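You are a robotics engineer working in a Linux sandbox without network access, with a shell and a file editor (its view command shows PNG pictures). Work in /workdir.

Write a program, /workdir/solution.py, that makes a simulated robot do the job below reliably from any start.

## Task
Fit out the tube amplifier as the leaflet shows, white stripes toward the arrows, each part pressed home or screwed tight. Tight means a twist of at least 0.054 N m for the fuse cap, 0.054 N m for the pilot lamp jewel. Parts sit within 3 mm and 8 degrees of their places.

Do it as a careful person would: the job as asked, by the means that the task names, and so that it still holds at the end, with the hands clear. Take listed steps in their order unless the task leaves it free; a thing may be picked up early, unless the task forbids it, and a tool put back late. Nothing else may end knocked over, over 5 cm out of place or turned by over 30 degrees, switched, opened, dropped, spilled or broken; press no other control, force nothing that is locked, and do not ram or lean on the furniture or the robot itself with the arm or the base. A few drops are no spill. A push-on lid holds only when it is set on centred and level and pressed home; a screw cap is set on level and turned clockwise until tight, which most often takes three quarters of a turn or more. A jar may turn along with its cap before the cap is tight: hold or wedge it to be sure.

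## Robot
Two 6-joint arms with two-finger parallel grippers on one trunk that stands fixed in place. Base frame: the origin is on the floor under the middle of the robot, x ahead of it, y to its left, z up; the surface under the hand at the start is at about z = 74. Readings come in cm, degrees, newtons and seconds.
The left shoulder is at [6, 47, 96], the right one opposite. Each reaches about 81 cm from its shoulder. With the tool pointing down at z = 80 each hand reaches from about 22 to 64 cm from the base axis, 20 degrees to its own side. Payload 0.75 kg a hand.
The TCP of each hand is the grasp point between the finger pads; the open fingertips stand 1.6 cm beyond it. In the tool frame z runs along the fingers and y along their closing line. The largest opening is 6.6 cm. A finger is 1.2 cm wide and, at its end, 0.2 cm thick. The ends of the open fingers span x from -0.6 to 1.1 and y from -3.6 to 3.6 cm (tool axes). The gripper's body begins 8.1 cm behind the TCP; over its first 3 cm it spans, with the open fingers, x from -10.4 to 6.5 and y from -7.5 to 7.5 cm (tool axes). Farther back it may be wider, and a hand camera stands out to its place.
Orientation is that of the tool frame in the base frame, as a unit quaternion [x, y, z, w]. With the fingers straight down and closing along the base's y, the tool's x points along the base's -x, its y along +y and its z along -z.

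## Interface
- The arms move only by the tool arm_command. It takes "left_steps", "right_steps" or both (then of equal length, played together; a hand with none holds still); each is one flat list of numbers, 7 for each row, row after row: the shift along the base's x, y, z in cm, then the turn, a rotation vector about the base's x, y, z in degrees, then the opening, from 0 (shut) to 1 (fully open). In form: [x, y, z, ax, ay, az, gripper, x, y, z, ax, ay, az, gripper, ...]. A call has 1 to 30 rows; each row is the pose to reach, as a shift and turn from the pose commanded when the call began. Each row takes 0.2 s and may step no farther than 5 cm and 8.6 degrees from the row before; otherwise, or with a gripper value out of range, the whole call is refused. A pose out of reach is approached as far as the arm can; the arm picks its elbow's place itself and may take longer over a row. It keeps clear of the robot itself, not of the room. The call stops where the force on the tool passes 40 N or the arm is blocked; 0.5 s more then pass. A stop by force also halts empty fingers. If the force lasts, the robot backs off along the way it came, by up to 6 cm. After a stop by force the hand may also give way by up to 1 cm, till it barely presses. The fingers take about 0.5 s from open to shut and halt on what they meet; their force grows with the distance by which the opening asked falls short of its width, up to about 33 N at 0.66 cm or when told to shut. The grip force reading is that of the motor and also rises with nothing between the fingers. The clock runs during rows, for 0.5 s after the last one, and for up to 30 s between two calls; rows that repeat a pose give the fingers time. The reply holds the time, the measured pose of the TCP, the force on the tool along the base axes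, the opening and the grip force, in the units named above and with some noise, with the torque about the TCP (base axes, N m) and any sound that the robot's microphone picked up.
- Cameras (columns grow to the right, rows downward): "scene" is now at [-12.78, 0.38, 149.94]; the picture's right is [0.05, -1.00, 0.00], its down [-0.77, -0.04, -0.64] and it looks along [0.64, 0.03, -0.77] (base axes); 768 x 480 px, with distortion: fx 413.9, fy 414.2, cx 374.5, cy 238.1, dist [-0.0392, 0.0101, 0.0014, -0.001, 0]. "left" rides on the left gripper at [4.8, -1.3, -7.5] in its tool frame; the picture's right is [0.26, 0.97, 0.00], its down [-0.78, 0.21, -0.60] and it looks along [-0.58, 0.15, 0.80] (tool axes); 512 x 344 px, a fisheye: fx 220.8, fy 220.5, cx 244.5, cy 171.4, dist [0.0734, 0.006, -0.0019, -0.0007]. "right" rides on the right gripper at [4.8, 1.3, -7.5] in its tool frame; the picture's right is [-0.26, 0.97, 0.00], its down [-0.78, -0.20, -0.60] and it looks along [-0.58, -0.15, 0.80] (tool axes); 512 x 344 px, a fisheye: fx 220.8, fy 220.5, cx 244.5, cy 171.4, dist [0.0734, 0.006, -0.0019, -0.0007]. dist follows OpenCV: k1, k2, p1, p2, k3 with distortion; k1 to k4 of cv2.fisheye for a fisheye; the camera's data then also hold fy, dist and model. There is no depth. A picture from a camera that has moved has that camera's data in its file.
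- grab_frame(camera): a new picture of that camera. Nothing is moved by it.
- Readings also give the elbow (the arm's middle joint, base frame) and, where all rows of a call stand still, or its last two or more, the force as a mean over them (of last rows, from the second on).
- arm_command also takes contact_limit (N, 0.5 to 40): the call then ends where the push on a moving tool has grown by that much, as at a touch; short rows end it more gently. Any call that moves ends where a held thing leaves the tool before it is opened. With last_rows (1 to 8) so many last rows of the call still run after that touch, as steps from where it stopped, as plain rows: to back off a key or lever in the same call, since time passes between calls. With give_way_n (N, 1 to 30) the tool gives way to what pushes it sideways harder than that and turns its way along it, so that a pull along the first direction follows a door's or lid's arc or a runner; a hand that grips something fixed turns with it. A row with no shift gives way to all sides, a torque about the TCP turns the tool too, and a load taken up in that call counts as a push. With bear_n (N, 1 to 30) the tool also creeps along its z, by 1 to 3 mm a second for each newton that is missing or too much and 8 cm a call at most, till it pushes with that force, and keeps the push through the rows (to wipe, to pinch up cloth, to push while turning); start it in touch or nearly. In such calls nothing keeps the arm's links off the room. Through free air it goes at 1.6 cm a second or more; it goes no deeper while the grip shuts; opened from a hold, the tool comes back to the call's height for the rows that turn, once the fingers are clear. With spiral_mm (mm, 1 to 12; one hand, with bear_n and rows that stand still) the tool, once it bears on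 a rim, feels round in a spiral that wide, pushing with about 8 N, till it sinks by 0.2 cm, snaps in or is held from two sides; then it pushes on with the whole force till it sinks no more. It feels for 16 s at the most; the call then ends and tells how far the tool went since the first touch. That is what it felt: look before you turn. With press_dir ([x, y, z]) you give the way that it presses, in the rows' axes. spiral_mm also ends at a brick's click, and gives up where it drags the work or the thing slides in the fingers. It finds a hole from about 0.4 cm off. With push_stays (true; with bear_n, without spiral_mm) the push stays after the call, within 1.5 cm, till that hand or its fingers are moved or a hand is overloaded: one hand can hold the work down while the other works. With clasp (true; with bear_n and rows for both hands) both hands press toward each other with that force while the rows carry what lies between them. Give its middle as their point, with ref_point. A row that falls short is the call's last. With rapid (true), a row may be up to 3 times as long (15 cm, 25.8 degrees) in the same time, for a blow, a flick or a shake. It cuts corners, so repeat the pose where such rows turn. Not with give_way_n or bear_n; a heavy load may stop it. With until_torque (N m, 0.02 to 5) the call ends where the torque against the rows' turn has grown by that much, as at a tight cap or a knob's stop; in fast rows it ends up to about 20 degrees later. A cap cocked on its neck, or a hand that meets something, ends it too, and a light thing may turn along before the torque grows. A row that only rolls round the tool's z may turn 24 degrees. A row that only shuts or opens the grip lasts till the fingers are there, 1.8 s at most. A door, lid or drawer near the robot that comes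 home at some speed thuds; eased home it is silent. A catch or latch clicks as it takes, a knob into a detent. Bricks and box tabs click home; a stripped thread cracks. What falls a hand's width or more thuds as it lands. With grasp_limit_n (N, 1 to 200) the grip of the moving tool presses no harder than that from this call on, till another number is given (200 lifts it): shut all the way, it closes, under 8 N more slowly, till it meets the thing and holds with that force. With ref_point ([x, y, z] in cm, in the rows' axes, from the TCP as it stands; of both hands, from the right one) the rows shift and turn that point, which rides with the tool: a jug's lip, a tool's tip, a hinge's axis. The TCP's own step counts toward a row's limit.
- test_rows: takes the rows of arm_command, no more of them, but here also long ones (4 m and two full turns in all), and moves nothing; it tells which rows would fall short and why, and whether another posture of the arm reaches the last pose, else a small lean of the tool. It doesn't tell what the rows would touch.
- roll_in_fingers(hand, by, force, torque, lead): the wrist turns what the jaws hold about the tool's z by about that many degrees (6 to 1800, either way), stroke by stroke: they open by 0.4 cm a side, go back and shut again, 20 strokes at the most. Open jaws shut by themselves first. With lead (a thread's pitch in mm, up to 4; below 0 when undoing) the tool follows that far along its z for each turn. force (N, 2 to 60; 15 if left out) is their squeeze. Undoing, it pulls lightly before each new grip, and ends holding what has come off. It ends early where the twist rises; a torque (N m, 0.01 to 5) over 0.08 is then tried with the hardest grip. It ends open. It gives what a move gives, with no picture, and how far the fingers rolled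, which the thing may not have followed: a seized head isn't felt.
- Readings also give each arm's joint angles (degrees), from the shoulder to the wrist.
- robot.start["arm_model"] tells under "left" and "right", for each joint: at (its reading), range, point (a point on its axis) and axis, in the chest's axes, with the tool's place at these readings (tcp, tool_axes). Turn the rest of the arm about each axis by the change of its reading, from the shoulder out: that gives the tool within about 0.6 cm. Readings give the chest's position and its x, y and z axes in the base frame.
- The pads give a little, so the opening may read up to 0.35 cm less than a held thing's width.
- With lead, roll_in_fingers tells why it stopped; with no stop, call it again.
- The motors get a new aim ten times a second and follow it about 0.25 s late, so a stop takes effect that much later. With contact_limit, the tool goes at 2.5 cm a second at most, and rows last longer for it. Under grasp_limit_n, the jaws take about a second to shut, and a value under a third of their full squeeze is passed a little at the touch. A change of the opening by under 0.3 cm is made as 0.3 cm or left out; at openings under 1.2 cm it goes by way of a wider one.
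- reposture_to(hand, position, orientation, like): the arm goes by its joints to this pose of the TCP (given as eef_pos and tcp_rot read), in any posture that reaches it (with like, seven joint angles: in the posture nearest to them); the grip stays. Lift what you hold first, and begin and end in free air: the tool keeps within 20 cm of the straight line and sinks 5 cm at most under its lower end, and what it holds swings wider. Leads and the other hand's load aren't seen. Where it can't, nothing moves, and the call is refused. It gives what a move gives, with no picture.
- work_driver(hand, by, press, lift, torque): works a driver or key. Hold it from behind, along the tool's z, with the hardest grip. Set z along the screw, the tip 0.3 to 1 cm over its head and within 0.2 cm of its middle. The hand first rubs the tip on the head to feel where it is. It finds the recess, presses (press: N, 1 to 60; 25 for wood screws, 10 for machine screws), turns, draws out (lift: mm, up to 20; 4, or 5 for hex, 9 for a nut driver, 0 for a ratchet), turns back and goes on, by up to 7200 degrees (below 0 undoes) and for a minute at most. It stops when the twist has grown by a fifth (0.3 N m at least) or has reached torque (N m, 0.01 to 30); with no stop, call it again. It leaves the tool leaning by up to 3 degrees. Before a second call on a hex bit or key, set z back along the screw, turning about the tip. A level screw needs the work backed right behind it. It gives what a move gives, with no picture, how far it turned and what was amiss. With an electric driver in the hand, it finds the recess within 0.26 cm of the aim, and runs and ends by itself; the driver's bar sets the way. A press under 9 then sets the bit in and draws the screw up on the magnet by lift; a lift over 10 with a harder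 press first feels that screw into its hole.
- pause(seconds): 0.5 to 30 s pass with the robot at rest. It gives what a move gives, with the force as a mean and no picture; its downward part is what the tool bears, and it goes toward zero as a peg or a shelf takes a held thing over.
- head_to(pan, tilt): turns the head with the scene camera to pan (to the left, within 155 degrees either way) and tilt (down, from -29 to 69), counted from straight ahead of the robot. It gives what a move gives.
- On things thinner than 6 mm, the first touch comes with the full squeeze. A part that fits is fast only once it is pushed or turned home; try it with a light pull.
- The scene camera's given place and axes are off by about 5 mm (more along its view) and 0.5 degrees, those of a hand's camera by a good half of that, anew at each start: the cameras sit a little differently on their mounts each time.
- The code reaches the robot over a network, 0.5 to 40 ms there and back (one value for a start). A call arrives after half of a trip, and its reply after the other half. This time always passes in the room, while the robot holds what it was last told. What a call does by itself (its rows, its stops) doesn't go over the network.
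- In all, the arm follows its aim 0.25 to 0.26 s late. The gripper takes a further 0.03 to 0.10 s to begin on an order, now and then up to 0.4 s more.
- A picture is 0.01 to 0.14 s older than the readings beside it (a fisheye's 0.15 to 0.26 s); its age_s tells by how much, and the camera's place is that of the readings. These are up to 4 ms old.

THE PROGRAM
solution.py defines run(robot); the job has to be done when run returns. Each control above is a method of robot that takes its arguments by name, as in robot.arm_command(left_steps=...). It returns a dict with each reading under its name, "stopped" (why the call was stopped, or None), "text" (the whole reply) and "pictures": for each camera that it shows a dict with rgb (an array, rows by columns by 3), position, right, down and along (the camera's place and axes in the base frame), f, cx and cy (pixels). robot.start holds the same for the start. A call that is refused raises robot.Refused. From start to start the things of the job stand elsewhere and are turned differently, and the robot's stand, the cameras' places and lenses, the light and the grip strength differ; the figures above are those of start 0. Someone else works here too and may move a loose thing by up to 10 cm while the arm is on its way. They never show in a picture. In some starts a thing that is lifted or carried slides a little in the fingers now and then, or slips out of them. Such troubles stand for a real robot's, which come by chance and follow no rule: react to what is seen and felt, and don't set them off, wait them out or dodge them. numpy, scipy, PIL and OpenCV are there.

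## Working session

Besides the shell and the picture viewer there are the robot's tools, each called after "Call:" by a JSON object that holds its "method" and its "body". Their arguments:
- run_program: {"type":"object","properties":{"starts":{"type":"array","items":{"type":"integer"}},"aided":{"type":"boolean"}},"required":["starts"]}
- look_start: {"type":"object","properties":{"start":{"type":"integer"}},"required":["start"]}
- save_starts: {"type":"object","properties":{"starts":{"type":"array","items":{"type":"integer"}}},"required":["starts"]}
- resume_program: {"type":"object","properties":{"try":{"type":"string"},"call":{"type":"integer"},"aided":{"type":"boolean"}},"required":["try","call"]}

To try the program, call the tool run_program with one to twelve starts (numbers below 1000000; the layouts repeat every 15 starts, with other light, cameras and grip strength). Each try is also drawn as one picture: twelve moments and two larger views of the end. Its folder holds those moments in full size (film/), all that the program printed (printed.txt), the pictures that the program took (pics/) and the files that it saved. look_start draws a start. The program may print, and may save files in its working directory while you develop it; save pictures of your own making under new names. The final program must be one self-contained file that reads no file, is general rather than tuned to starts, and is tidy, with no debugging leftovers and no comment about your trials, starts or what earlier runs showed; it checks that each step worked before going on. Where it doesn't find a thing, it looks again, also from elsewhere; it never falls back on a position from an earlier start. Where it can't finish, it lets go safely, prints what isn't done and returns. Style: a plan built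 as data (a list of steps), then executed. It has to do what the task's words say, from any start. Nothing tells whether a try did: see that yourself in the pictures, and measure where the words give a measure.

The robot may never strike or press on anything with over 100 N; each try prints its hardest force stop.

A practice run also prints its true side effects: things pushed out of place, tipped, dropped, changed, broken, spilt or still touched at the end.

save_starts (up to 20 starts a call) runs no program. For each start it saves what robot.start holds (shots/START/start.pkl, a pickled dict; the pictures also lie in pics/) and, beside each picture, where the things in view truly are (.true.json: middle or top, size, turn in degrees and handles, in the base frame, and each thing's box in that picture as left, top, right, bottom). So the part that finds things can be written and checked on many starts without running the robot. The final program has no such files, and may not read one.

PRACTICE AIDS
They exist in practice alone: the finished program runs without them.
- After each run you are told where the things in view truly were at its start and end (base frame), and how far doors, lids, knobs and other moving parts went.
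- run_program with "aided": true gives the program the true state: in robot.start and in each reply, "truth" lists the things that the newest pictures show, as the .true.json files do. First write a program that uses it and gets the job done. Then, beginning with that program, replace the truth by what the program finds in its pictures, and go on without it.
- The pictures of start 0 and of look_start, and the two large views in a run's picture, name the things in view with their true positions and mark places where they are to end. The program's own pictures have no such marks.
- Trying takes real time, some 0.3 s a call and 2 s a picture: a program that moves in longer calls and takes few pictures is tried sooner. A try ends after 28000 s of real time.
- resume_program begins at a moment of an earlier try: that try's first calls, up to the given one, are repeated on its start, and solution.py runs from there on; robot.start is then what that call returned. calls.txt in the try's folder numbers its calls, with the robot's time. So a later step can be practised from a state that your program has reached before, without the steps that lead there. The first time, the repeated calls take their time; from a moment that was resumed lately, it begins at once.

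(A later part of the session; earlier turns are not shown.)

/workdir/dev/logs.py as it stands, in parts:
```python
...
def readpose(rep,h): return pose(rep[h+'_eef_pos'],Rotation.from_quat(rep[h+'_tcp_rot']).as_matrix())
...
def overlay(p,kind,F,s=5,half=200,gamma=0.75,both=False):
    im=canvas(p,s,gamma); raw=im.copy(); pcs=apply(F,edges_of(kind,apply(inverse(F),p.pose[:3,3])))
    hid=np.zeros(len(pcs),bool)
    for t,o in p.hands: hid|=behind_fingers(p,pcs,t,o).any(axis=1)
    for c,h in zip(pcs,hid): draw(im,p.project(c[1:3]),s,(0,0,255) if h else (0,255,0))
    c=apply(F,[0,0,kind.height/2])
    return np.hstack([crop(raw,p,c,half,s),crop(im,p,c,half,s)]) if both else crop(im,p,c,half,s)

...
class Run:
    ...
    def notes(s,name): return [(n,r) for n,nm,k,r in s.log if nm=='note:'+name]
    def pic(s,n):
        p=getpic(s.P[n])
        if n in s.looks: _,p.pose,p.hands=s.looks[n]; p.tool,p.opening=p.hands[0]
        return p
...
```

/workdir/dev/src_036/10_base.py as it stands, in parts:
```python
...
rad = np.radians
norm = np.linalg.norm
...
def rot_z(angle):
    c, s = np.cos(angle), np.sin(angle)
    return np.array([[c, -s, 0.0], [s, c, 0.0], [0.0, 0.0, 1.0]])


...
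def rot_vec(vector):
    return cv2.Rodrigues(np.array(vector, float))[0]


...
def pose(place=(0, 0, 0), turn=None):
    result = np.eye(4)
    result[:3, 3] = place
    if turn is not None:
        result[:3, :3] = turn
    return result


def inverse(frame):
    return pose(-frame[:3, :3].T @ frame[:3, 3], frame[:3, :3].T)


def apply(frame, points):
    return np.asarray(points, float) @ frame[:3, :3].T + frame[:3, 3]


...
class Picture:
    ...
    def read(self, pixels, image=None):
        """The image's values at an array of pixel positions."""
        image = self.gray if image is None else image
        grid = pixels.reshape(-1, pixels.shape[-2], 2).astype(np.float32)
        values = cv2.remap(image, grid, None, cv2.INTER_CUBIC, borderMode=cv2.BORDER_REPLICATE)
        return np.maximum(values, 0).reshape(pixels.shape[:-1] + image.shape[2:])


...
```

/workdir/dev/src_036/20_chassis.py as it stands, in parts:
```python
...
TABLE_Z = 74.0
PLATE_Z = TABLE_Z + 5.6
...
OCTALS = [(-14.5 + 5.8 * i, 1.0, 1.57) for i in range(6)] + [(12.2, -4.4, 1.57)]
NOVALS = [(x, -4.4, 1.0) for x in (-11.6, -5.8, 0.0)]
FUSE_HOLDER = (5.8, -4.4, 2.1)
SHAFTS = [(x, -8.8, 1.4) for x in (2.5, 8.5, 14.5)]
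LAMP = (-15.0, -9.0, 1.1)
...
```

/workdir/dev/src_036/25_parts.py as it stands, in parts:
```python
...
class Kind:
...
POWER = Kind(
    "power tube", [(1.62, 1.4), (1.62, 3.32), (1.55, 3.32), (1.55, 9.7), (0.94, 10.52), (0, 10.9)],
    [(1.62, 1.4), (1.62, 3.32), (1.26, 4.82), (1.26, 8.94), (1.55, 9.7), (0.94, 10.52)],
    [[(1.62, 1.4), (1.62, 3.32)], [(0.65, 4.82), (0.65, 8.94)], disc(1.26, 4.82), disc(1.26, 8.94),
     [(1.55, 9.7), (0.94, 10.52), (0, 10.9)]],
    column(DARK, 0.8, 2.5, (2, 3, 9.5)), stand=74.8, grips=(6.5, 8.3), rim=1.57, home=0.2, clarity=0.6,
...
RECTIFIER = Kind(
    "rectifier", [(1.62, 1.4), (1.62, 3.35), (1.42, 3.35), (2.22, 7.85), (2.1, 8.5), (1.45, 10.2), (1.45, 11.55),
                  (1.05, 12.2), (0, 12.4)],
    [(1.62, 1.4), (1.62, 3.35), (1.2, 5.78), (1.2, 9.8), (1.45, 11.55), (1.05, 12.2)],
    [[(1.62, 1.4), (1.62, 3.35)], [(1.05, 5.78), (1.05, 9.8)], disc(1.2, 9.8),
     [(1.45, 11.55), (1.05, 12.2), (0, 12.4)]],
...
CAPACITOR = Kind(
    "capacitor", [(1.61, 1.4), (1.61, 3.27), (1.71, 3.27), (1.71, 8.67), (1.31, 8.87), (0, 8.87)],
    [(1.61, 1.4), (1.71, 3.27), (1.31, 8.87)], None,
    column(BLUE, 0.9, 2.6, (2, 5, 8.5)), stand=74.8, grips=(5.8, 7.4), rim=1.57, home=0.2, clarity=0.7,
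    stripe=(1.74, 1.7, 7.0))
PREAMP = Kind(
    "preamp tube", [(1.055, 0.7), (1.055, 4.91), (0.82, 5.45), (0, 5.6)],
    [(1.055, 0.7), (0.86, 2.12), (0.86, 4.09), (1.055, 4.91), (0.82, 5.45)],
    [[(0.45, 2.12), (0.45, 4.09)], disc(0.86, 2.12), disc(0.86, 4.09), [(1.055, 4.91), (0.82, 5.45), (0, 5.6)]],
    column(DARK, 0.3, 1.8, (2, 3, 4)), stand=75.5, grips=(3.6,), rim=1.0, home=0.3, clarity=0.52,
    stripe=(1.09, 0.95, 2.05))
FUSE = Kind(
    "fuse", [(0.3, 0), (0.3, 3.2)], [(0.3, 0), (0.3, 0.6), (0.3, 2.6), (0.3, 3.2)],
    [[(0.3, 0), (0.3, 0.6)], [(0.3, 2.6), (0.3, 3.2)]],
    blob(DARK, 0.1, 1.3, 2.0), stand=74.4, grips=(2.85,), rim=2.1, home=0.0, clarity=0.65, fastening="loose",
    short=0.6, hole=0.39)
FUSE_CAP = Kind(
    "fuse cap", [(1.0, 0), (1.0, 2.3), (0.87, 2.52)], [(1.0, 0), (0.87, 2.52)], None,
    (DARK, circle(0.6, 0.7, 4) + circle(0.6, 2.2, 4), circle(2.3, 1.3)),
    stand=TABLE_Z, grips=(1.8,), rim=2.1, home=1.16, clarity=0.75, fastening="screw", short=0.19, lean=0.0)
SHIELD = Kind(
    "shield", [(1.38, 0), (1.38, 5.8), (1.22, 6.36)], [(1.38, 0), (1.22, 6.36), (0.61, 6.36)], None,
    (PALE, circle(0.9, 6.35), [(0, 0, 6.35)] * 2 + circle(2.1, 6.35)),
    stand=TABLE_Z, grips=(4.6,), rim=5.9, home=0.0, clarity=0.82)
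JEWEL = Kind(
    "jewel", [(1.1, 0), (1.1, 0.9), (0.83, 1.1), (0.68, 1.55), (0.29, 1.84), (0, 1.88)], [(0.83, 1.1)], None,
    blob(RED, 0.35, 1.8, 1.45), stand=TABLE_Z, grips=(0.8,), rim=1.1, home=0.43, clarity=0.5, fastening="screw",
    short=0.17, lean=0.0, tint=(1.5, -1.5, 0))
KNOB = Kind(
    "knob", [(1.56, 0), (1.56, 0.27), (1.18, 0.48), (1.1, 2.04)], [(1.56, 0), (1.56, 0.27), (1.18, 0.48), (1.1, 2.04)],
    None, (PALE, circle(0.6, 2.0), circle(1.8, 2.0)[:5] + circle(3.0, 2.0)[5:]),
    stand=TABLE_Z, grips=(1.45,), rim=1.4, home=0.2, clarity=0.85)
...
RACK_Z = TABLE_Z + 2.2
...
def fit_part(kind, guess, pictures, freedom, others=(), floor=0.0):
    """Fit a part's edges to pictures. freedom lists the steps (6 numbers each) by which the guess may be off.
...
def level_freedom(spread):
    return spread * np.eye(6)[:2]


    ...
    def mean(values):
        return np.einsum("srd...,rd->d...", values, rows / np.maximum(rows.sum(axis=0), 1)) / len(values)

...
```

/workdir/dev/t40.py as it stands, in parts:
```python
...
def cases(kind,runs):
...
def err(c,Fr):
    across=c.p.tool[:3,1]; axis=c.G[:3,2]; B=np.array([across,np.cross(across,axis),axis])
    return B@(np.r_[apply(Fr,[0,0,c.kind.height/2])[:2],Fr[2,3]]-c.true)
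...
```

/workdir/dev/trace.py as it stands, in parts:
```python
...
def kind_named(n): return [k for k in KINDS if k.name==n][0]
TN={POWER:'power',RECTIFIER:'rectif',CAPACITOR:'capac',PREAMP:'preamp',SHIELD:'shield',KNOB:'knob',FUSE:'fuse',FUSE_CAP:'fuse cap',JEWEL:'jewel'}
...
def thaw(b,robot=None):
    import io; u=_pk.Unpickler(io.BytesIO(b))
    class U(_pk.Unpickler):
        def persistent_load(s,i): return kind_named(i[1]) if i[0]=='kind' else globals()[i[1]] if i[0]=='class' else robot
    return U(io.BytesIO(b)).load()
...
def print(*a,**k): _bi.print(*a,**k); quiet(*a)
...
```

```bash
cd /workdir/dev; cat t34.py; python3 t34.py 036_start98 right 256 274 capac | cut -c1-220;  python3 t34.py 036_start98 right 299 312 capac | cut -c1-220; python3 t34.py 036_start98 right 212 224 rectif | cut -c1-220
```

```text
from logs import *
import base64
exec(open('/workdir/dev/trace.py').read().split('F=None')[0])
R=Run(sys.argv[1]); side=sys.argv[2]; n0,n1=int(sys.argv[3]),int(sys.argv[4]); name=sys.argv[5]
F=thaw([r for n,r in R.notes('snap') if n<=n1][-1][1]); a=F.arms[side=='right']; C=F.bench.chassis
tc=[t for n,r in R.replies.items() for t in r.get('truth',[]) if 'chassis' in t['name']][0]
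TC=pose([*tc['centre'][:2],PLATE_Z],rot_z(rad(tc['yaw'])))
for n,nm,kw,r in R.log:
    if nm=='arm_command' and side+'_steps' in kw and n0<=n<=n1:
        a.take(r); st=np.array(kw[side+'_steps']).reshape(-1,7)
        ts=[t for t in r.get('truth',[]) if name in t['name']]
        ts.sort(key=lambda t:norm(np.array(t['centre'])-a.tool[:3,3]))
        s=''
        if ts:
            t=ts[0]; l=apply(inverse(TC),t['centre'])+[0,0.2,0]; w=apply(C,l)
            s='chassis %s z %s intool %s yaw %s tilt %s'%(l[:2],t['foot_top_z'],apply(inverse(a.tool),w),t['yaw'],t['tilt'])
        L=inverse(C)@a.tool
        print(n,len(st),st[-1][:3],'tcp',L[:3,3],'o %.2f'%a.opening,s,'F',np.array(r[side+'_wrist_force']).round(0),r['stopped'] or '')
256 3 [-0.03 -0.03 -0.34] tcp [14.57  0.85  9.59] o 3.38 chassis [14.53  0.89] z [80.8, 89.8] intool [1.27 0.02 3.67] yaw -89.0 tilt 2 F [15. 10.  0.] 
257 3 [-0.03 -0.03 -0.33] tcp [14.62  0.77  9.53] o 3.38 chassis [14.63  0.79] z [80.7, 89.8] intool [ 1.34 -0.    3.59] yaw -89.0 tilt 2 F [10.  6.  0.] 
258 3 [-0.03 -0.04 -0.33] tcp [14.6   0.8   9.52] o 3.38 chassis [14.53  0.89] z [80.7, 89.8] intool [1.25 0.01 3.61] yaw -89.0 tilt 2 F [9. 6. 2.] 
259 6 [-0.46 -0.15 -2.06] tcp [14.59  0.78  9.35] o 3.38 chassis [14.53  0.79] z [80.6, 89.6] intool [1.33 0.06 3.61] yaw -89.0 tilt 2 F [2. 0. 7.] 
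260 4 [-0.31 -0.24 -0.96] tcp [14.61  0.73  9.11] o 3.38 chassis [14.53  0.79] z [80.3, 89.4] intool [1.29 0.04 3.69] yaw -89.0 tilt 2 F [ 6.  2. 13.] 
261 4 [-0.24 -0.21 -1.  ] tcp [14.66  0.71  9.  ] o 3.38 chassis [14.63  0.79] z [80.2, 89.3] intool [ 1.3  -0.02  3.68] yaw -89.0 tilt 2 F [ 2.  1. 17.] 
262 4 [0.96 0.71 3.58] tcp [14.65  0.69  9.  ] o 3.38 chassis [14.63  0.79] z [80.2, 89.3] intool [ 1.29 -0.04  3.68] yaw -89.0 tilt 2 F [-5. -3. -6.] 
263 6 [-0.53 -0.32 -2.14] tcp [14.64  0.7   8.99] o 3.38 chassis [14.63  0.79] z [80.2, 89.3] intool [ 1.3  -0.03  3.66] yaw -89.0 tilt 2 F [ 1. -1.  9.] 
264 4 [-0.28 -0.21 -0.78] tcp [14.65  0.7   8.98] o 3.38 chassis [14.63  0.79] z [80.2, 89.3] intool [ 1.3  -0.03  3.66] yaw -89.0 tilt 2 F [ 8.  4. 15.] 
265 4 [-0.3  -0.22 -0.78] tcp [14.67  0.69  8.96] o 3.38 chassis [14.63  0.79] z [80.2, 89.3] intool [ 1.27 -0.02  3.64] yaw -89.0 tilt 2 F [10.  6. 19.] 
266 4 [-0.32 -0.22 -0.78] tcp [14.76  0.62  8.87] o 3.38 chassis [14.63  0.69] z [80.0, 89.2] intool [1.22 0.07 3.67] yaw -90.0 tilt 4 F [11.  8. 24.] 
267 4 [-0.29 -0.17 -0.83] tcp [14.89  0.47  8.56] o 3.38 chassis [14.73  0.69] z [79.7, 89.1] intool [ 1.02 -0.01  3.63] yaw -90.0 tilt 6 F [ 5.  2. 25.] 
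268 4 [-0.2  -0.09 -0.99] tcp [14.85  0.53  8.47] o 3.38 chassis [14.73  0.69] z [79.7, 89.0] intool [1.08 0.01 3.51] yaw -90.0 tilt 5 F [ 9.  5. 33.] 
269 6 [1.75 1.04 5.76] tcp [14.82  0.51  8.47] o 3.35 chassis [14.73  0.69] z [79.7, 89.0] intool [ 1.09 -0.02  3.51] yaw -90.0 tilt 5 F [-7. -6. -6.] 
270 4 [0. 0. 0.] tcp [14.78  0.47  8.46] o 4.65 chassis [14.43  0.7 ] z [79.8, 88.9] intool [0.88 0.14 3.58] yaw -91.0 tilt 4 F [-2. -1. -1.] 
271 10 [0.04 0.07 5.03] tcp [14.76  0.48 12.22] o 4.65 chassis [14.43  0.7 ] z [79.8, 88.9] intool [2.21 0.16 7.09] yaw -91.0 tilt 4 F [-1. -1. -8.] 
273 19 [  9.06 -11.06  -7.46] tcp [26.04  9.49  7.26] o 4.65 chassis [26.23  9.29] z [74.8, 83.7] intool [2.56 0.16 7.23] yaw -33.0 tilt 0 F [4. 2. 4.] 
299 3 [-0.23  0.11 -0.33] tcp [11.93 -3.83  9.06] o 3.35 chassis [12.06 -4.12] z [80.1, 89.4] intool [ 1.48 -0.02  3.68] yaw -88.0 tilt 5 F [-6. -7. 10.] 
300 3 [-0.15 -0.05 -0.34] tcp [11.9  -3.79  9.02] o 3.35 chassis [12.06 -4.12] z [80.0, 89.3] intool [ 1.5  -0.01  3.64] yaw -88.0 tilt 5 F [-8. -8. 11.] 
301 3 [-0.16 -0.04 -0.34] tcp [11.9  -3.79  9.02] o 3.35 chassis [12.06 -4.12] z [80.0, 89.3] intool [ 1.5  -0.01  3.64] yaw -88.0 tilt 5 F [-1. -3. 13.] 
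302 4 [ 0.41 -0.1   0.94] tcp [11.9  -3.79  9.01] o 3.35 chassis [12.06 -4.12] z [80.0, 89.3] intool [ 1.5  -0.01  3.63] yaw -88.0 tilt 5 F [-1. -1.  8.] 
303 4 [-0.23 -0.19 -0.71] tcp [11.9  -3.77  9.  ] o 3.35 chassis [12.06 -4.12] z [80.0, 89.3] intool [ 1.52 -0.    3.61] yaw -88.0 tilt 5 F [ 7.  7. 17.] 
304 4 [-0.26 -0.21 -0.71] tcp [11.87 -3.79  8.94] o 3.35 chassis [12.06 -4.12] z [80.0, 89.3] intool [ 1.53 -0.04  3.65] yaw -88.0 tilt 5 F [ 6.  6. 20.] 
305 4 [-0.25 -0.23 -0.75] tcp [11.94 -3.85  8.66] o 3.35 chassis [12.05 -4.22] z [79.7, 89.0] intool [1.49 0.04 3.58] yaw -89.0 tilt 5 F [ 2. -0. 20.] 
306 4 [-0.23 -0.2  -0.95] tcp [11.97 -3.84  8.62] o 3.35 chassis [12.05 -4.22] z [79.7, 89.0] intool [1.5  0.07 3.64] yaw -89.0 tilt 4 F [ 9.  6. 29.] 
307 4 [-0.23 -0.18 -0.7 ] tcp [12.   -3.9   8.55] o 3.35 chassis [12.15 -4.23] z [79.7, 88.9] intool [ 1.46 -0.01  3.58] yaw -89.0 tilt 4 F [ 6.  4. 32.] 
308 5 [1.52 1.31 5.34] tcp [11.97 -3.93  8.54] o 3.35 chassis [12.05 -4.22] z [79.7, 88.9] intool [1.4  0.05 3.58] yaw -89.0 tilt 4 F [5. 4. 3.] 
309 4 [0. 0. 0.] tcp [11.98 -3.93  8.54] o 4.65 chassis [12.15 -4.23] z [79.7, 88.9] intool [ 1.44 -0.03  3.57] yaw -89.0 tilt 4 F [-1. -0.  0.] 
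310 10 [0.02 0.09 4.95] tcp [11.95 -3.92 12.11] o 4.65 chassis [12.15 -4.23] z [79.7, 88.9] intool [ 2.53 -0.09  6.97] yaw -89.0 tilt 4 F [-1. -1. -7.] 
312 3 [-0.05 -0.05  1.9 ] tcp [12.02 -3.98 13.99] o 4.65 chassis [12.15 -4.23] z [79.7, 88.9] intool [ 2.99 -0.06  8.8 ] yaw -89.0 tilt 4 F [-1. -1. -8.] 
212 3 [ 0.26 -0.08 -0.35] tcp [ 8.64  0.97 13.39] o 2.76 chassis [8.73 0.9 ] z [81.0, 93.6] intool [ 1.62 -0.04  5.45] yaw -88.0 tilt 2 F [-9. -7.  1.] 
213 3 [ 0.13  0.08 -0.34] tcp [ 8.61  1.09 12.99] o 2.76 chassis [8.64 1.1 ] z [80.6, 93.2] intool [ 1.52 -0.02  5.48] yaw -88.0 tilt 1 F [-3. -3.  2.] 
214 3 [ 0.03  0.03 -0.34] tcp [ 8.57  1.16 12.76] o 2.76 chassis [8.64 1.1 ] z [80.4, 92.9] intool [ 1.61 -0.03  5.42] yaw -88.0 tilt 1 F [0. 1. 4.] 
215 3 [ 0.03  0.03 -0.35] tcp [ 8.56  1.18 12.45] o 2.76 chassis [8.64 1.1 ] z [80.1, 92.6] intool [ 1.63 -0.03  5.41] yaw -88.0 tilt 2 F [1. 2. 6.] 
216 3 [ 0.03  0.03 -0.35] tcp [ 8.56  1.19 12.23] o 2.76 chassis [8.64 1.1 ] z [79.9, 92.4] intool [ 1.63 -0.02  5.49] yaw -88.0 tilt 2 F [-14. -12.  -0.] 
217 3 [ 0.02  0.02 -0.26] tcp [ 8.54  1.21 12.22] o 2.76 chassis [8.64 1.1 ] z [79.8, 92.4] intool [ 1.66 -0.04  5.47] yaw -88.0 tilt 2 F [-6. -4.  7.] 
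218 3 [ 0.02  0.02 -0.25] tcp [ 8.51  1.24 12.2 ] o 2.76 chassis [8.64 1.2 ] z [79.8, 92.4] intool [ 1.62 -0.1   5.46] yaw -88.0 tilt 2 F [-2. -1.  8.] 
219 3 [-0.33 -0.12 -0.34] tcp [ 8.65  1.   12.09] o 2.76 chassis [8.73 1.  ] z [79.8, 92.2] intool [ 1.51 -0.05  5.49] yaw -88.0 tilt 0 F [-10.  -8.   9.] 
220 3 [0.05 0.14 2.28] tcp [ 8.67  0.91 12.09] o 2.76 chassis [8.73 1.  ] z [79.8, 92.2] intool [ 1.39 -0.08  5.52] yaw -88.0 tilt 0 F [-14. -13.  -8.] 
221 4 [0. 0. 0.] tcp [ 8.7   0.94 12.09] o 4.06 chassis [8.73 1.  ] z [79.8, 92.2] intool [ 1.4  -0.02  5.52] yaw -88.0 tilt 0 F [5. 5. 3.] 
222 10 [-0.15 -0.12  5.43] tcp [ 8.76  0.88 16.2 ] o 4.06 chassis [8.73 1.  ] z [79.8, 92.2] intool [2.39 0.   9.51] yaw -88.0 tilt 0 F [-2. -1. -8.] 
224 3 [-0.01 -0.04 -0.38] tcp [ 8.79  0.8  17.97] o 4.06 chassis [8.73 1.  ] z [79.8, 92.2] intool [ 2.74 -0.01 11.25] yaw -88.0 tilt 0 F [-16. -14.  -7.] 
```

```bash
cd /workdir/dev; cat > t63.py <<'E'
from logs import *
import sys,re
exec(open('/workdir/dev/trace.py').read().split('F=None')[0])
rows=[]; ims=[]
for run in sorted(r for r in os.listdir('/workdir/runs') if r[:3] in sys.argv[1:]):
    R=Run(run)
    ch=[t for r in R.replies.values() for t in r.get('truth',[]) if 'chassis' in t['name']][-1]
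    TC=pose([*ch['centre'][:2],PLATE_Z],rot_z(rad(ch['yaw'])))
    B=[]
    for n,r in R.notes('check'):
        t=[t for t in R.replies[n].get('truth',[]) if TN[kind_named(r[0])] in t['name']]
        Fi=thaw([x for m,x in R.notes('snap') if m<n][-1][1]); C=Fi.bench.chassis
        near=apply(inverse(C),r[2][:3,3]); 
        t=[x for x in t if norm(apply(inverse(TC),x['centre'])[:2]-near[:2])<1.5]
        if not t: continue
        t=t[0]; spots=np.array(OCTALS+NOVALS+SHAFTS+[LAMP,FUSE_HOLDER]); spot=spots[np.argmin(norm(spots[:,:2]-near[:2],axis=1))]
        d=apply(inverse(TC),t['centre'])[:2]-spot[:2]
        if r[0] in('power tube','rectifier'): B.append(d)
        d=d-np.mean(B,0); rows.append((r[0],*d,t['tilt']))
        if r[0]=='capacitor':
            p=R.pic(n); S=r[2]; piv=np.array([0,0,-1.4])
            fr=list(np.diag([.04,.04,.1,0,0,0])[:3])+[np.r_[np.cross(a,piv),a] for a in rad(3)*np.eye(3)[:2]]
            W,sc,_=fit_part(CAPACITOR,S,[p],fr,[q for q in Fi.bench.parts if q.fitted])
            e=C[:3,:3].T@(apply(W,[0,0,4.45])-apply(S,[0,0,4.45])); tl_=np.degrees(C[:3,:3].T@W[:3,2])[:2]
            print(run,n,'true',d,t['tilt'],'seen %.2f'%sc,e,tl_,'miss',e[:2]-d)
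for k in dict.fromkeys(r[0] for r in rows):
    a=np.array([r[1:] for r in rows if r[0]==k]); print(k,len(a),'mean',a.mean(0),'sd',a.std(0),'max',abs(a).max(0))
E
python3 t63.py 035 036
```

```text
035_start86 279 true [-0.1   0.02] 2 seen 0.67 [-0.03  0.08  0.2 ] [-0.67  1.58] miss [0.07 0.06]
035_start86 328 true [-0.1   0.08] 3 seen 0.73 [-0.05  0.11  0.2 ] [-0.99  2.39] miss [0.05 0.03]
035_start87 265 true [-0.11  0.07] 2 seen 0.68 [-0.05  0.1   0.18] [-0.78  2.15] miss [0.06 0.04]
035_start87 300 true [-0.04 -0.1 ] 0 seen 0.75 [-0.02 -0.09  0.08] [-0.03 -0.17] miss [0.03 0.01]
035_start88 326 true [-0.08 -0.01] 1 seen 0.58 [-0.01 -0.05  0.22] [-0.27  0.24] miss [ 0.06 -0.04]
035_start88 361 true [ 0.02 -0.3 ] 5 seen 0.70 [ 0.05 -0.35  0.19] [ 0.76 -4.9 ] miss [ 0.02 -0.05]
035_start89 258 true [-0.04  0.21] 2 seen 0.68 [-0.06  0.07  0.17] [-1.02  2.07] miss [-0.01 -0.14]
035_start89 292 true [ 0.16 -0.06] 2 seen 0.78 [ 0.06 -0.17  0.11] [ 1.11 -1.82] miss [-0.09 -0.12]
035_start90 244 true [-0.1 -0.1] 1 seen 0.60 [-0.02 -0.05  0.23] [-0.44  0.49] miss [0.08 0.05]
035_start90 275 true [ 0.01 -0.16] 0 seen 0.67 [-0.04 -0.14  0.18] [-0.31 -1.09] miss [-0.04  0.03]
035_start91 601 true [-0.   -0.04] 2 seen 0.64 [ 0.1  -0.13  0.21] [ 1.18 -1.42] miss [ 0.1  -0.09]
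035_start91 633 true [-0.1   0.16] 2 seen 0.74 [-0.07  0.08  0.16] [-0.95  2.17] miss [ 0.03 -0.08]
035_start92 239 true [-0.08 -0.11] 1 seen 0.63 [-0.03 -0.06  0.27] [-0.74  0.12] miss [0.05 0.05]
035_start92 273 true [-0.13  0.11] 3 seen 0.69 [-0.05  0.06  0.24] [-0.79  1.83] miss [ 0.08 -0.05]
035_start93 247 true [ 0.04 -0.13] 2 seen 0.68 [ 0.07 -0.18  0.2 ] [ 0.57 -2.11] miss [ 0.03 -0.05]
035_start93 280 true [-0.07  0.18] 3 seen 0.77 [-0.06  0.14  0.17] [-0.85  2.88] miss [ 0.01 -0.04]
036_start100 295 true [-0.05  0.13] 4 seen 0.61 [-0.02  0.17  0.28] [-0.67  3.32] miss [0.03 0.05]
036_start100 353 true [-0.03  0.14] 3 seen 0.67 [-0.06  0.14  0.16] [-0.86  2.7 ] miss [-0.03  0.  ]
036_start101 278 true [-0.1   0.12] 3 seen 0.53 [0.04 0.14 0.34] [0.18 2.22] miss [0.14 0.01]
036_start101 310 true [-0.1   0.08] 3 seen 0.64 [-0.05  0.13  0.23] [-0.92  2.41] miss [0.05 0.04]
036_start102 275 true [-0.1  -0.03] 1 seen 0.61 [-0.05  0.02  0.19] [-0.93  0.65] miss [0.05 0.05]
036_start102 305 true [-0.05  0.  ] 1 seen 0.73 [-0.01 -0.02  0.2 ] [-0.07  0.44] miss [ 0.04 -0.02]
036_start103 293 true [ 0.02 -0.01] 0 seen 0.70 [ 0.04 -0.04  0.14] [ 0.37 -0.07] miss [ 0.01 -0.03]
036_start103 329 true [-0.06  0.11] 2 seen 0.77 [-0.02  0.1   0.16] [-0.09  2.23] miss [ 0.04 -0.01]
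036_start104 356 true [ 0.02 -0.1 ] 3 seen 0.62 [ 0.06 -0.24  0.2 ] [ 0.68 -3.16] miss [ 0.04 -0.15]
036_start104 399 true [ 0.14 -0.06] 3 seen 0.69 [ 0.02 -0.23  0.18] [ 0.71 -2.98] miss [-0.11 -0.17]
036_start91 250 true [-0.    0.16] 1 seen 0.66 [0.05 0.06 0.22] [0.43 1.18] miss [ 0.05 -0.1 ]
036_start91 291 true [ 0.   -0.04] 0 seen 0.67 [-0.02 -0.1   0.09] [-0.08 -0.26] miss [-0.02 -0.06]
036_start94 271 true [0.   0.04] 0 seen 0.67 [ 0.02 -0.04  0.15] [-0.01 -0.07] miss [ 0.01 -0.08]
036_start94 315 true [0.01 0.28] 3 seen 0.79 [-0.01  0.11  0.16] [-0.05  2.82] miss [-0.03 -0.16]
036_start95 288 true [-0.01 -0.11] 3 seen 0.68 [ 0.02 -0.23  0.2 ] [-0.2  -3.45] miss [ 0.02 -0.12]
036_start95 320 true [-0.03  0.2 ] 3 seen 0.77 [-0.05  0.12  0.17] [-0.56  2.68] miss [-0.02 -0.08]
036_start96 309 true [-0.12 -0.01] 2 seen 0.64 [-0.06  0.03  0.19] [-0.92  1.22] miss [0.06 0.04]
036_start96 344 true [-0.1   0.04] 2 seen 0.69 [-0.09  0.07  0.17] [-1.24  1.84] miss [0.   0.03]
036_start97 243 true [-0.    0.04] 3 seen 0.65 [-0.02  0.16  0.21] [-0.44  2.83] miss [-0.02  0.12]
036_start97 273 true [-0.1   0.04] 2 seen 0.76 [-0.06  0.1   0.18] [-1.15  1.97] miss [0.04 0.06]
036_start98 272 true [-0.1 -0.3] 4 seen 0.65 [-0.02 -0.25  0.22] [-0.62 -3.85] miss [0.08 0.05]
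036_start98 311 true [-0.07  0.17] 4 seen 0.73 [-0.08  0.19  0.2 ] [-1.19  3.51] miss [-0.01  0.02]
036_start99 264 true [-0.04 -0.01] 2 seen 0.64 [-0.03  0.09  0.2 ] [-0.6   1.71] miss [0.  0.1]
036_start99 300 true [0.03 0.02] 2 seen 0.73 [0.06 0.08 0.13] [1.   1.78] miss [0.02 0.06]
power tube 80 mean [0. 0. 0.] sd [0.02 0.03 0.  ] max [0.07 0.07 0.  ]
rectifier 20 mean [-0. -0.  0.] sd [0.02 0.06 0.  ] max [0.04 0.11 0.  ]
capacitor 40 mean [-0.04  0.02  2.12] sd [0.06 0.13 1.21] max [0.16 0.3  5.  ]
fuse 20 mean [ 0.01 -0.03  0.  ] sd [0.05 0.04 0.  ] max [0.11 0.12 0.  ]
preamp tube 60 mean [-0.01 -0.01  0.  ] sd [0.04 0.04 0.  ] max [0.11 0.09 0.  ]
shield 60 mean [-0.01 -0.01  0.  ] sd [0.04 0.04 0.  ] max [0.11 0.09 0.  ]
knob 41 mean [-0.01  0.    0.  ] sd [0.04 0.06 0.  ] max [0.12 0.13 0.  ]
```

```bash
cd /workdir/dev; cat > t64.py <<'E'
from logs import *
R=Run('036_start100'); L=dict(R.notes('locate')); ims=[]
for n in (711,718,725,729): ims.append(overlay(R.pic(n),SHIELD,L[n][1],3,170,1.0,both=True))
R=Run('036_start96'); L=dict(R.notes('locate'))
for n in (347,353): ims.append(overlay(R.pic(n),FUSE,L[n][1],5,170,1.0,both=True))
cv2.imwrite('/workdir/v/a.png',np.vstack([np.hstack(ims[i:i+2]) for i in (0,2,4)]))
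E
python3 t64.py; cd ..; for r in runs/03[456]_*; do awk '/=====/{k=$3 $4} /locate/{print k,$3,$5}' $r/trace.txt; done | sed 's/(.* \([12]\) / \1 /' | python3 -c "
import sys,collections,numpy as np
d=collections.defaultdict(list)
for l in sys.stdin:
    w=l.split(); d[w[0]].append(float(w[-1]))
for k,v in d.items(): print(k,len(v),np.percentile(v,[0,1,5,25,50]).round(2))"
```

```text
powertube 345 [0.39 0.4  0.43 0.48 0.51]
rectifier 84 [0.45 0.45 0.47 0.51 0.53]
capacitor 174 [0.47 0.51 0.58 0.66 0.7 ]
fuse 85 [0.3  0.33 0.44 0.55 0.6 ]
preamptube 256 [0.09 0.21 0.45 0.58 0.62]
fusecap 84 [0.38 0.52 0.57 0.62 0.65]
shield 253 [0.3  0.32 0.36 0.41 0.45]
jewel 86 [0.02 0.02 0.46 0.57 0.7 ]
knob 254 [0.04 0.41 0.55 0.64 0.72]
```

View /workdir/v/a.png

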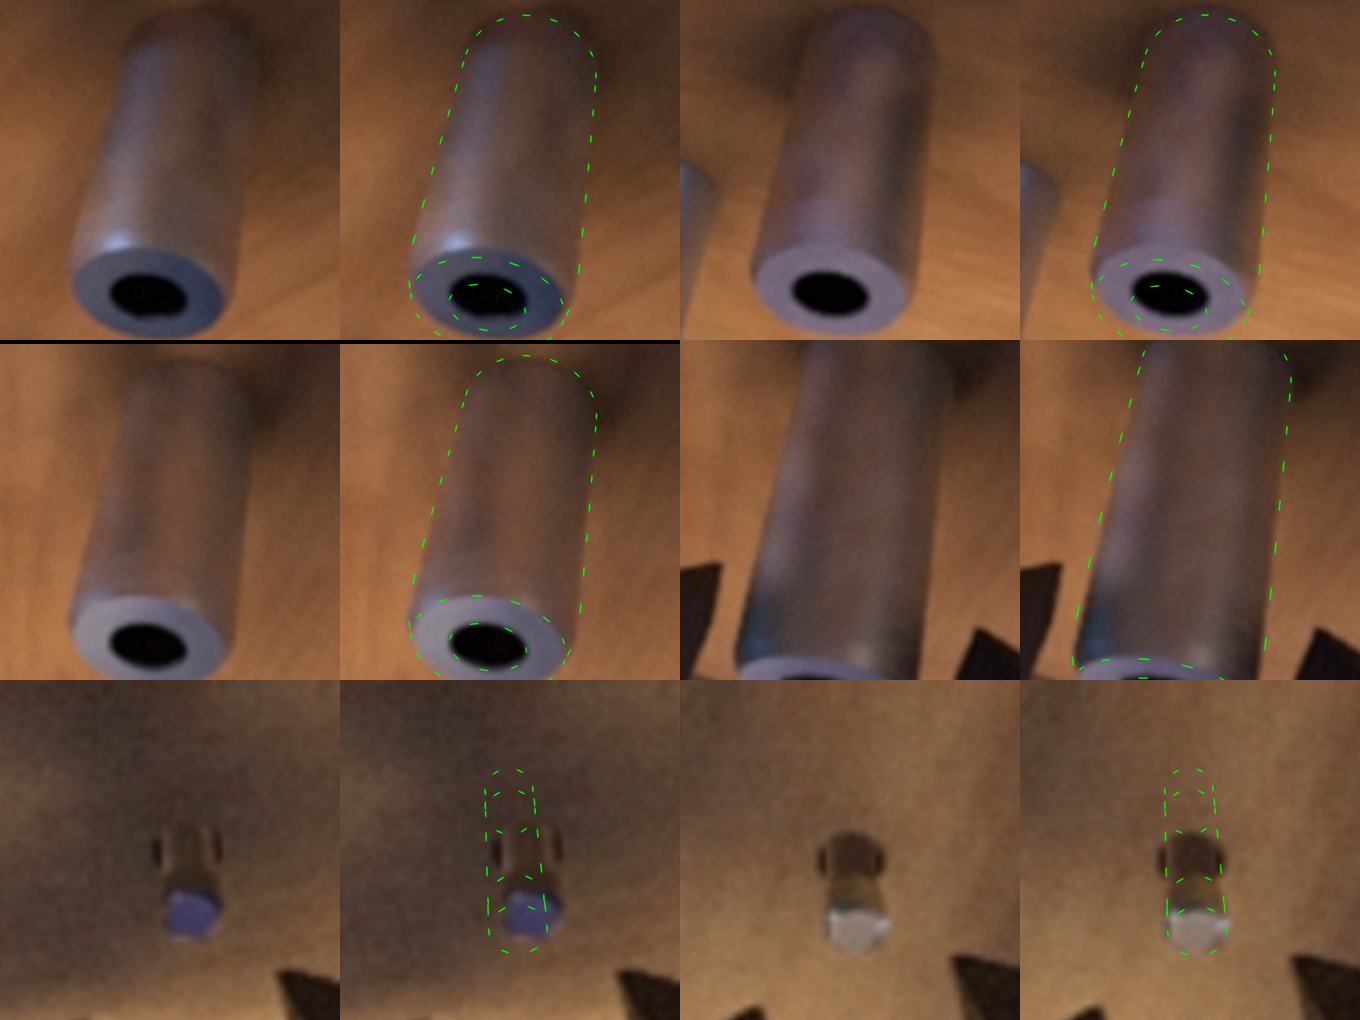

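```bash
cd /workdir/dev; cat > t65.py <<'E'
from logs import *
import sys,re,collections
exec(open('/workdir/dev/trace.py').read().split('F=None')[0])
D=collections.defaultdict(list); rng=np.random.default_rng(0)
for run in sorted(r for r in os.listdir('/workdir/runs') if r[:3] in sys.argv[1:]):
    R=Run(run); seen=set(); last=-99
    for n,r in R.notes('locate'):
        if n in seen: continue
        seen.add(n); first=n-last>6; last=n
        k=kind_named(r[0])
        if k not in (SHIELD,FUSE,KNOB,FUSE_CAP,JEWEL,PREAMP) or r[3]<.25: continue
        p=R.pic(n); floor=RACK_Z if k.stand>TABLE_Z else 0.
        Fi=thaw([x for m,x in R.notes('snap') if m<n][-1][1]); oth=[q for q in Fi.bench.parts if norm(q.place-r[1][:3,3])>1.2 and (q.kind is not k or q.fitted or k is PREAMP)]
        a=fit_part(k,r[1],[p],level_freedom(.5 if first else .15),oth,floor)
        b=fit_part(k,r[1],[p],np.diag([.5,.5,.12,0,0,0] if first else [.15,.15,.12,0,0,0])[:3],oth,floor)
        w=0
        if first:
            ang=rng.uniform(0,7); off=pose((2*k.radius+1.2)*np.array([np.cos(ang),np.sin(ang),0]))
            w=fit_part(k,off@r[1],[p],np.diag([.5,.5,.12,0,0,0])[:3],oth,floor)[1]
        D[k.name,first].append((a[1],b[1],b[0][2,3]-k.stand,w,norm((a[0]-b[0])[:2,3])))
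for k,v in sorted(D.items()):
    v=np.array(v); print(k,len(v),'level',np.percentile(v[:,0],[0,5,50]),'with z',np.percentile(v[:,1],[0,5,50]),'dz %.2f %.2f'%(v[:,2].mean(),v[:,2].std()),'absent',np.percentile(v[:,3],[50,90,100]),'moved',np.percentile(v[:,4],[50,100]))
E
python3 t65.py 035 036
```

```text
('fuse', False) 21 level [0.31 0.48 0.59] with z [0.3  0.48 0.61] dz -0.03 0.03 absent [0. 0. 0.] moved [0.02 0.06]
('fuse', True) 20 level [0.3  0.43 0.64] with z [0.34 0.35 0.65] dz -0.04 0.02 absent [0.1  0.24 0.31] moved [0.02 0.1 ]
('fuse cap', False) 20 level [0.56 0.57 0.64] with z [0.57 0.61 0.65] dz 0.03 0.03 absent [0. 0. 0.] moved [0.03 0.07]
('fuse cap', True) 20 level [0.56 0.62 0.68] with z [0.64 0.64 0.69] dz 0.03 0.04 absent [0.13 0.18 0.21] moved [0.03 0.09]
('jewel', False) 20 level [0.42 0.46 0.55] with z [0.42 0.47 0.57] dz 0.02 0.05 absent [0. 0. 0.] moved [0.04 0.08]
('jewel', True) 20 level [0.65 0.65 0.78] with z [0.73 0.75 0.83] dz 0.07 0.04 absent [0.01 0.04 0.05] moved [0.05 0.08]
('knob', False) 60 level [0.56 0.58 0.7 ] with z [0.57 0.59 0.75] dz -0.03 0.03 absent [0. 0. 0.] moved [0.02 0.11]
('knob', True) 60 level [0.52 0.56 0.76] with z [0.52 0.58 0.78] dz -0.04 0.03 absent [0.07 0.12 0.15] moved [0.03 0.09]
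('preamp tube', False) 60 level [0.4  0.54 0.64] with z [0.58 0.59 0.7 ] dz -0.07 0.05 absent [0. 0. 0.] moved [0.08 0.21]
('preamp tube', True) 60 level [0.5  0.53 0.64] with z [0.57 0.6  0.66] dz -0.07 0.05 absent [0.19 0.25 0.36] moved [0.05 0.28]
('shield', False) 60 level [0.32 0.33 0.45] with z [0.49 0.51 0.58] dz -0.10 0.03 absent [0. 0. 0.] moved [0.11 0.27]
('shield', True) 62 level [0.3  0.37 0.47] with z [0.43 0.51 0.58] dz -0.15 0.04 absent [0.12 0.19 0.24] moved [0.12 0.22]
```

```bash
cd /workdir/dev; cat > t66.py <<'E'
from t40 import *
import sys,collections
exec(open('/workdir/dev/trace.py').read().split('F=None')[0])
runs=sorted(r for r in os.listdir('/workdir/runs') if r[:3] in ('035','036'))
D=collections.defaultdict(list)
for run in runs:
    R=Run(run); locs=R.notes('locate'); shuts=[n for n,nm,kw,r in R.log if nm=='arm_command' and kw.get('grasp_limit_n')==200]
    for k in (POWER,RECTIFIER,CAPACITOR,PREAMP,FUSE,SHIELD,KNOB):
      for c in cases(k,[run]):
        if c.k!=1 or c.tilt>2 or abs(err(c,c.G)[2])>.5: continue
        ls=[l for l in locs if l[0]<c.n][-3:]; (n0,_),(n1,r)=ls[0],ls[2]
        sh=[s for s in shuts if s>n1][0]; q=R.pic(n1); side=q.cam
        tool=q.tool@inverse(readpose(R.P[n1][3],side))@readpose(R.replies[sh],side)
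        Fi=thaw([x for m,x in R.notes('snap') if m<n1][-1][1]); oth=[o for o in Fi.bench.parts if norm(o.place-r[1][:3,3])>1.2]
        floor=RACK_Z if k.stand>TABLE_Z else 0.; row=[]
        for sz,flat in ((1e-4,1),(.12,1),(.12,0)):
            fr=r[1]
            for ps,s in (([q],.15),([R.pic(n0),q],.1)):
                fr,sc,_=fit_part(k,fr,ps,np.diag([s,s,sz,0,0,0])[:3],oth,floor); z=fr[2,3]; fr[2,3]=k.stand
            if not flat: fr[2,3]=z
            h=inverse(tool)@fr; h[1,3]=0; h[:3,:3]=rot_vec(np.cross(h[:3,2],h[:3,2]*[1,0,1]))@h[:3,:3]
            row+=[*err(c,c.p.tool@h)[1:],sc]
        D[k.name].append(row)
for k,v in D.items():
    v=np.array(v); print(k,len(v),'mean',v.mean(0),'sd',v.std(0))
E
python3 t66.py
```

```text
power tube 78 mean [ 0.    0.07  0.51 -0.05  0.07  0.54 -0.05  0.16  0.54] sd [0.08 0.11 0.04 0.07 0.11 0.04 0.07 0.11 0.04]
rectifier 20 mean [-0.05  0.15  0.53 -0.06  0.15  0.54 -0.06  0.17  0.54] sd [0.1  0.15 0.03 0.1  0.15 0.03 0.1  0.15 0.03]
capacitor 40 mean [ 0.02  0.07  0.67 -0.01  0.07  0.72 -0.01  0.12  0.72] sd [0.1  0.11 0.05 0.09 0.11 0.05 0.09 0.1  0.05]
preamp tube 60 mean [-0.07  0.01  0.61 -0.01  0.01  0.64 -0.01 -0.05  0.64] sd [0.07 0.09 0.06 0.07 0.09 0.06 0.07 0.1  0.06]
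fuse 20 mean [-0.03  0.02  0.58 -0.01  0.02  0.6  -0.01 -0.03  0.6 ] sd [0.09 0.06 0.09 0.06 0.06 0.09 0.06 0.06 0.09]
shield 60 mean [-0.11  0.03  0.45 -0.01  0.03  0.55 -0.01 -0.08  0.55] sd [0.06 0.05 0.06 0.06 0.05 0.05 0.06 0.06 0.05]
knob 41 mean [-0.01  0.02  0.69  0.02  0.02  0.71  0.02 -0.03  0.71] sd [0.07 0.06 0.1  0.07 0.06 0.1  0.07 0.06 0.1 ]
```

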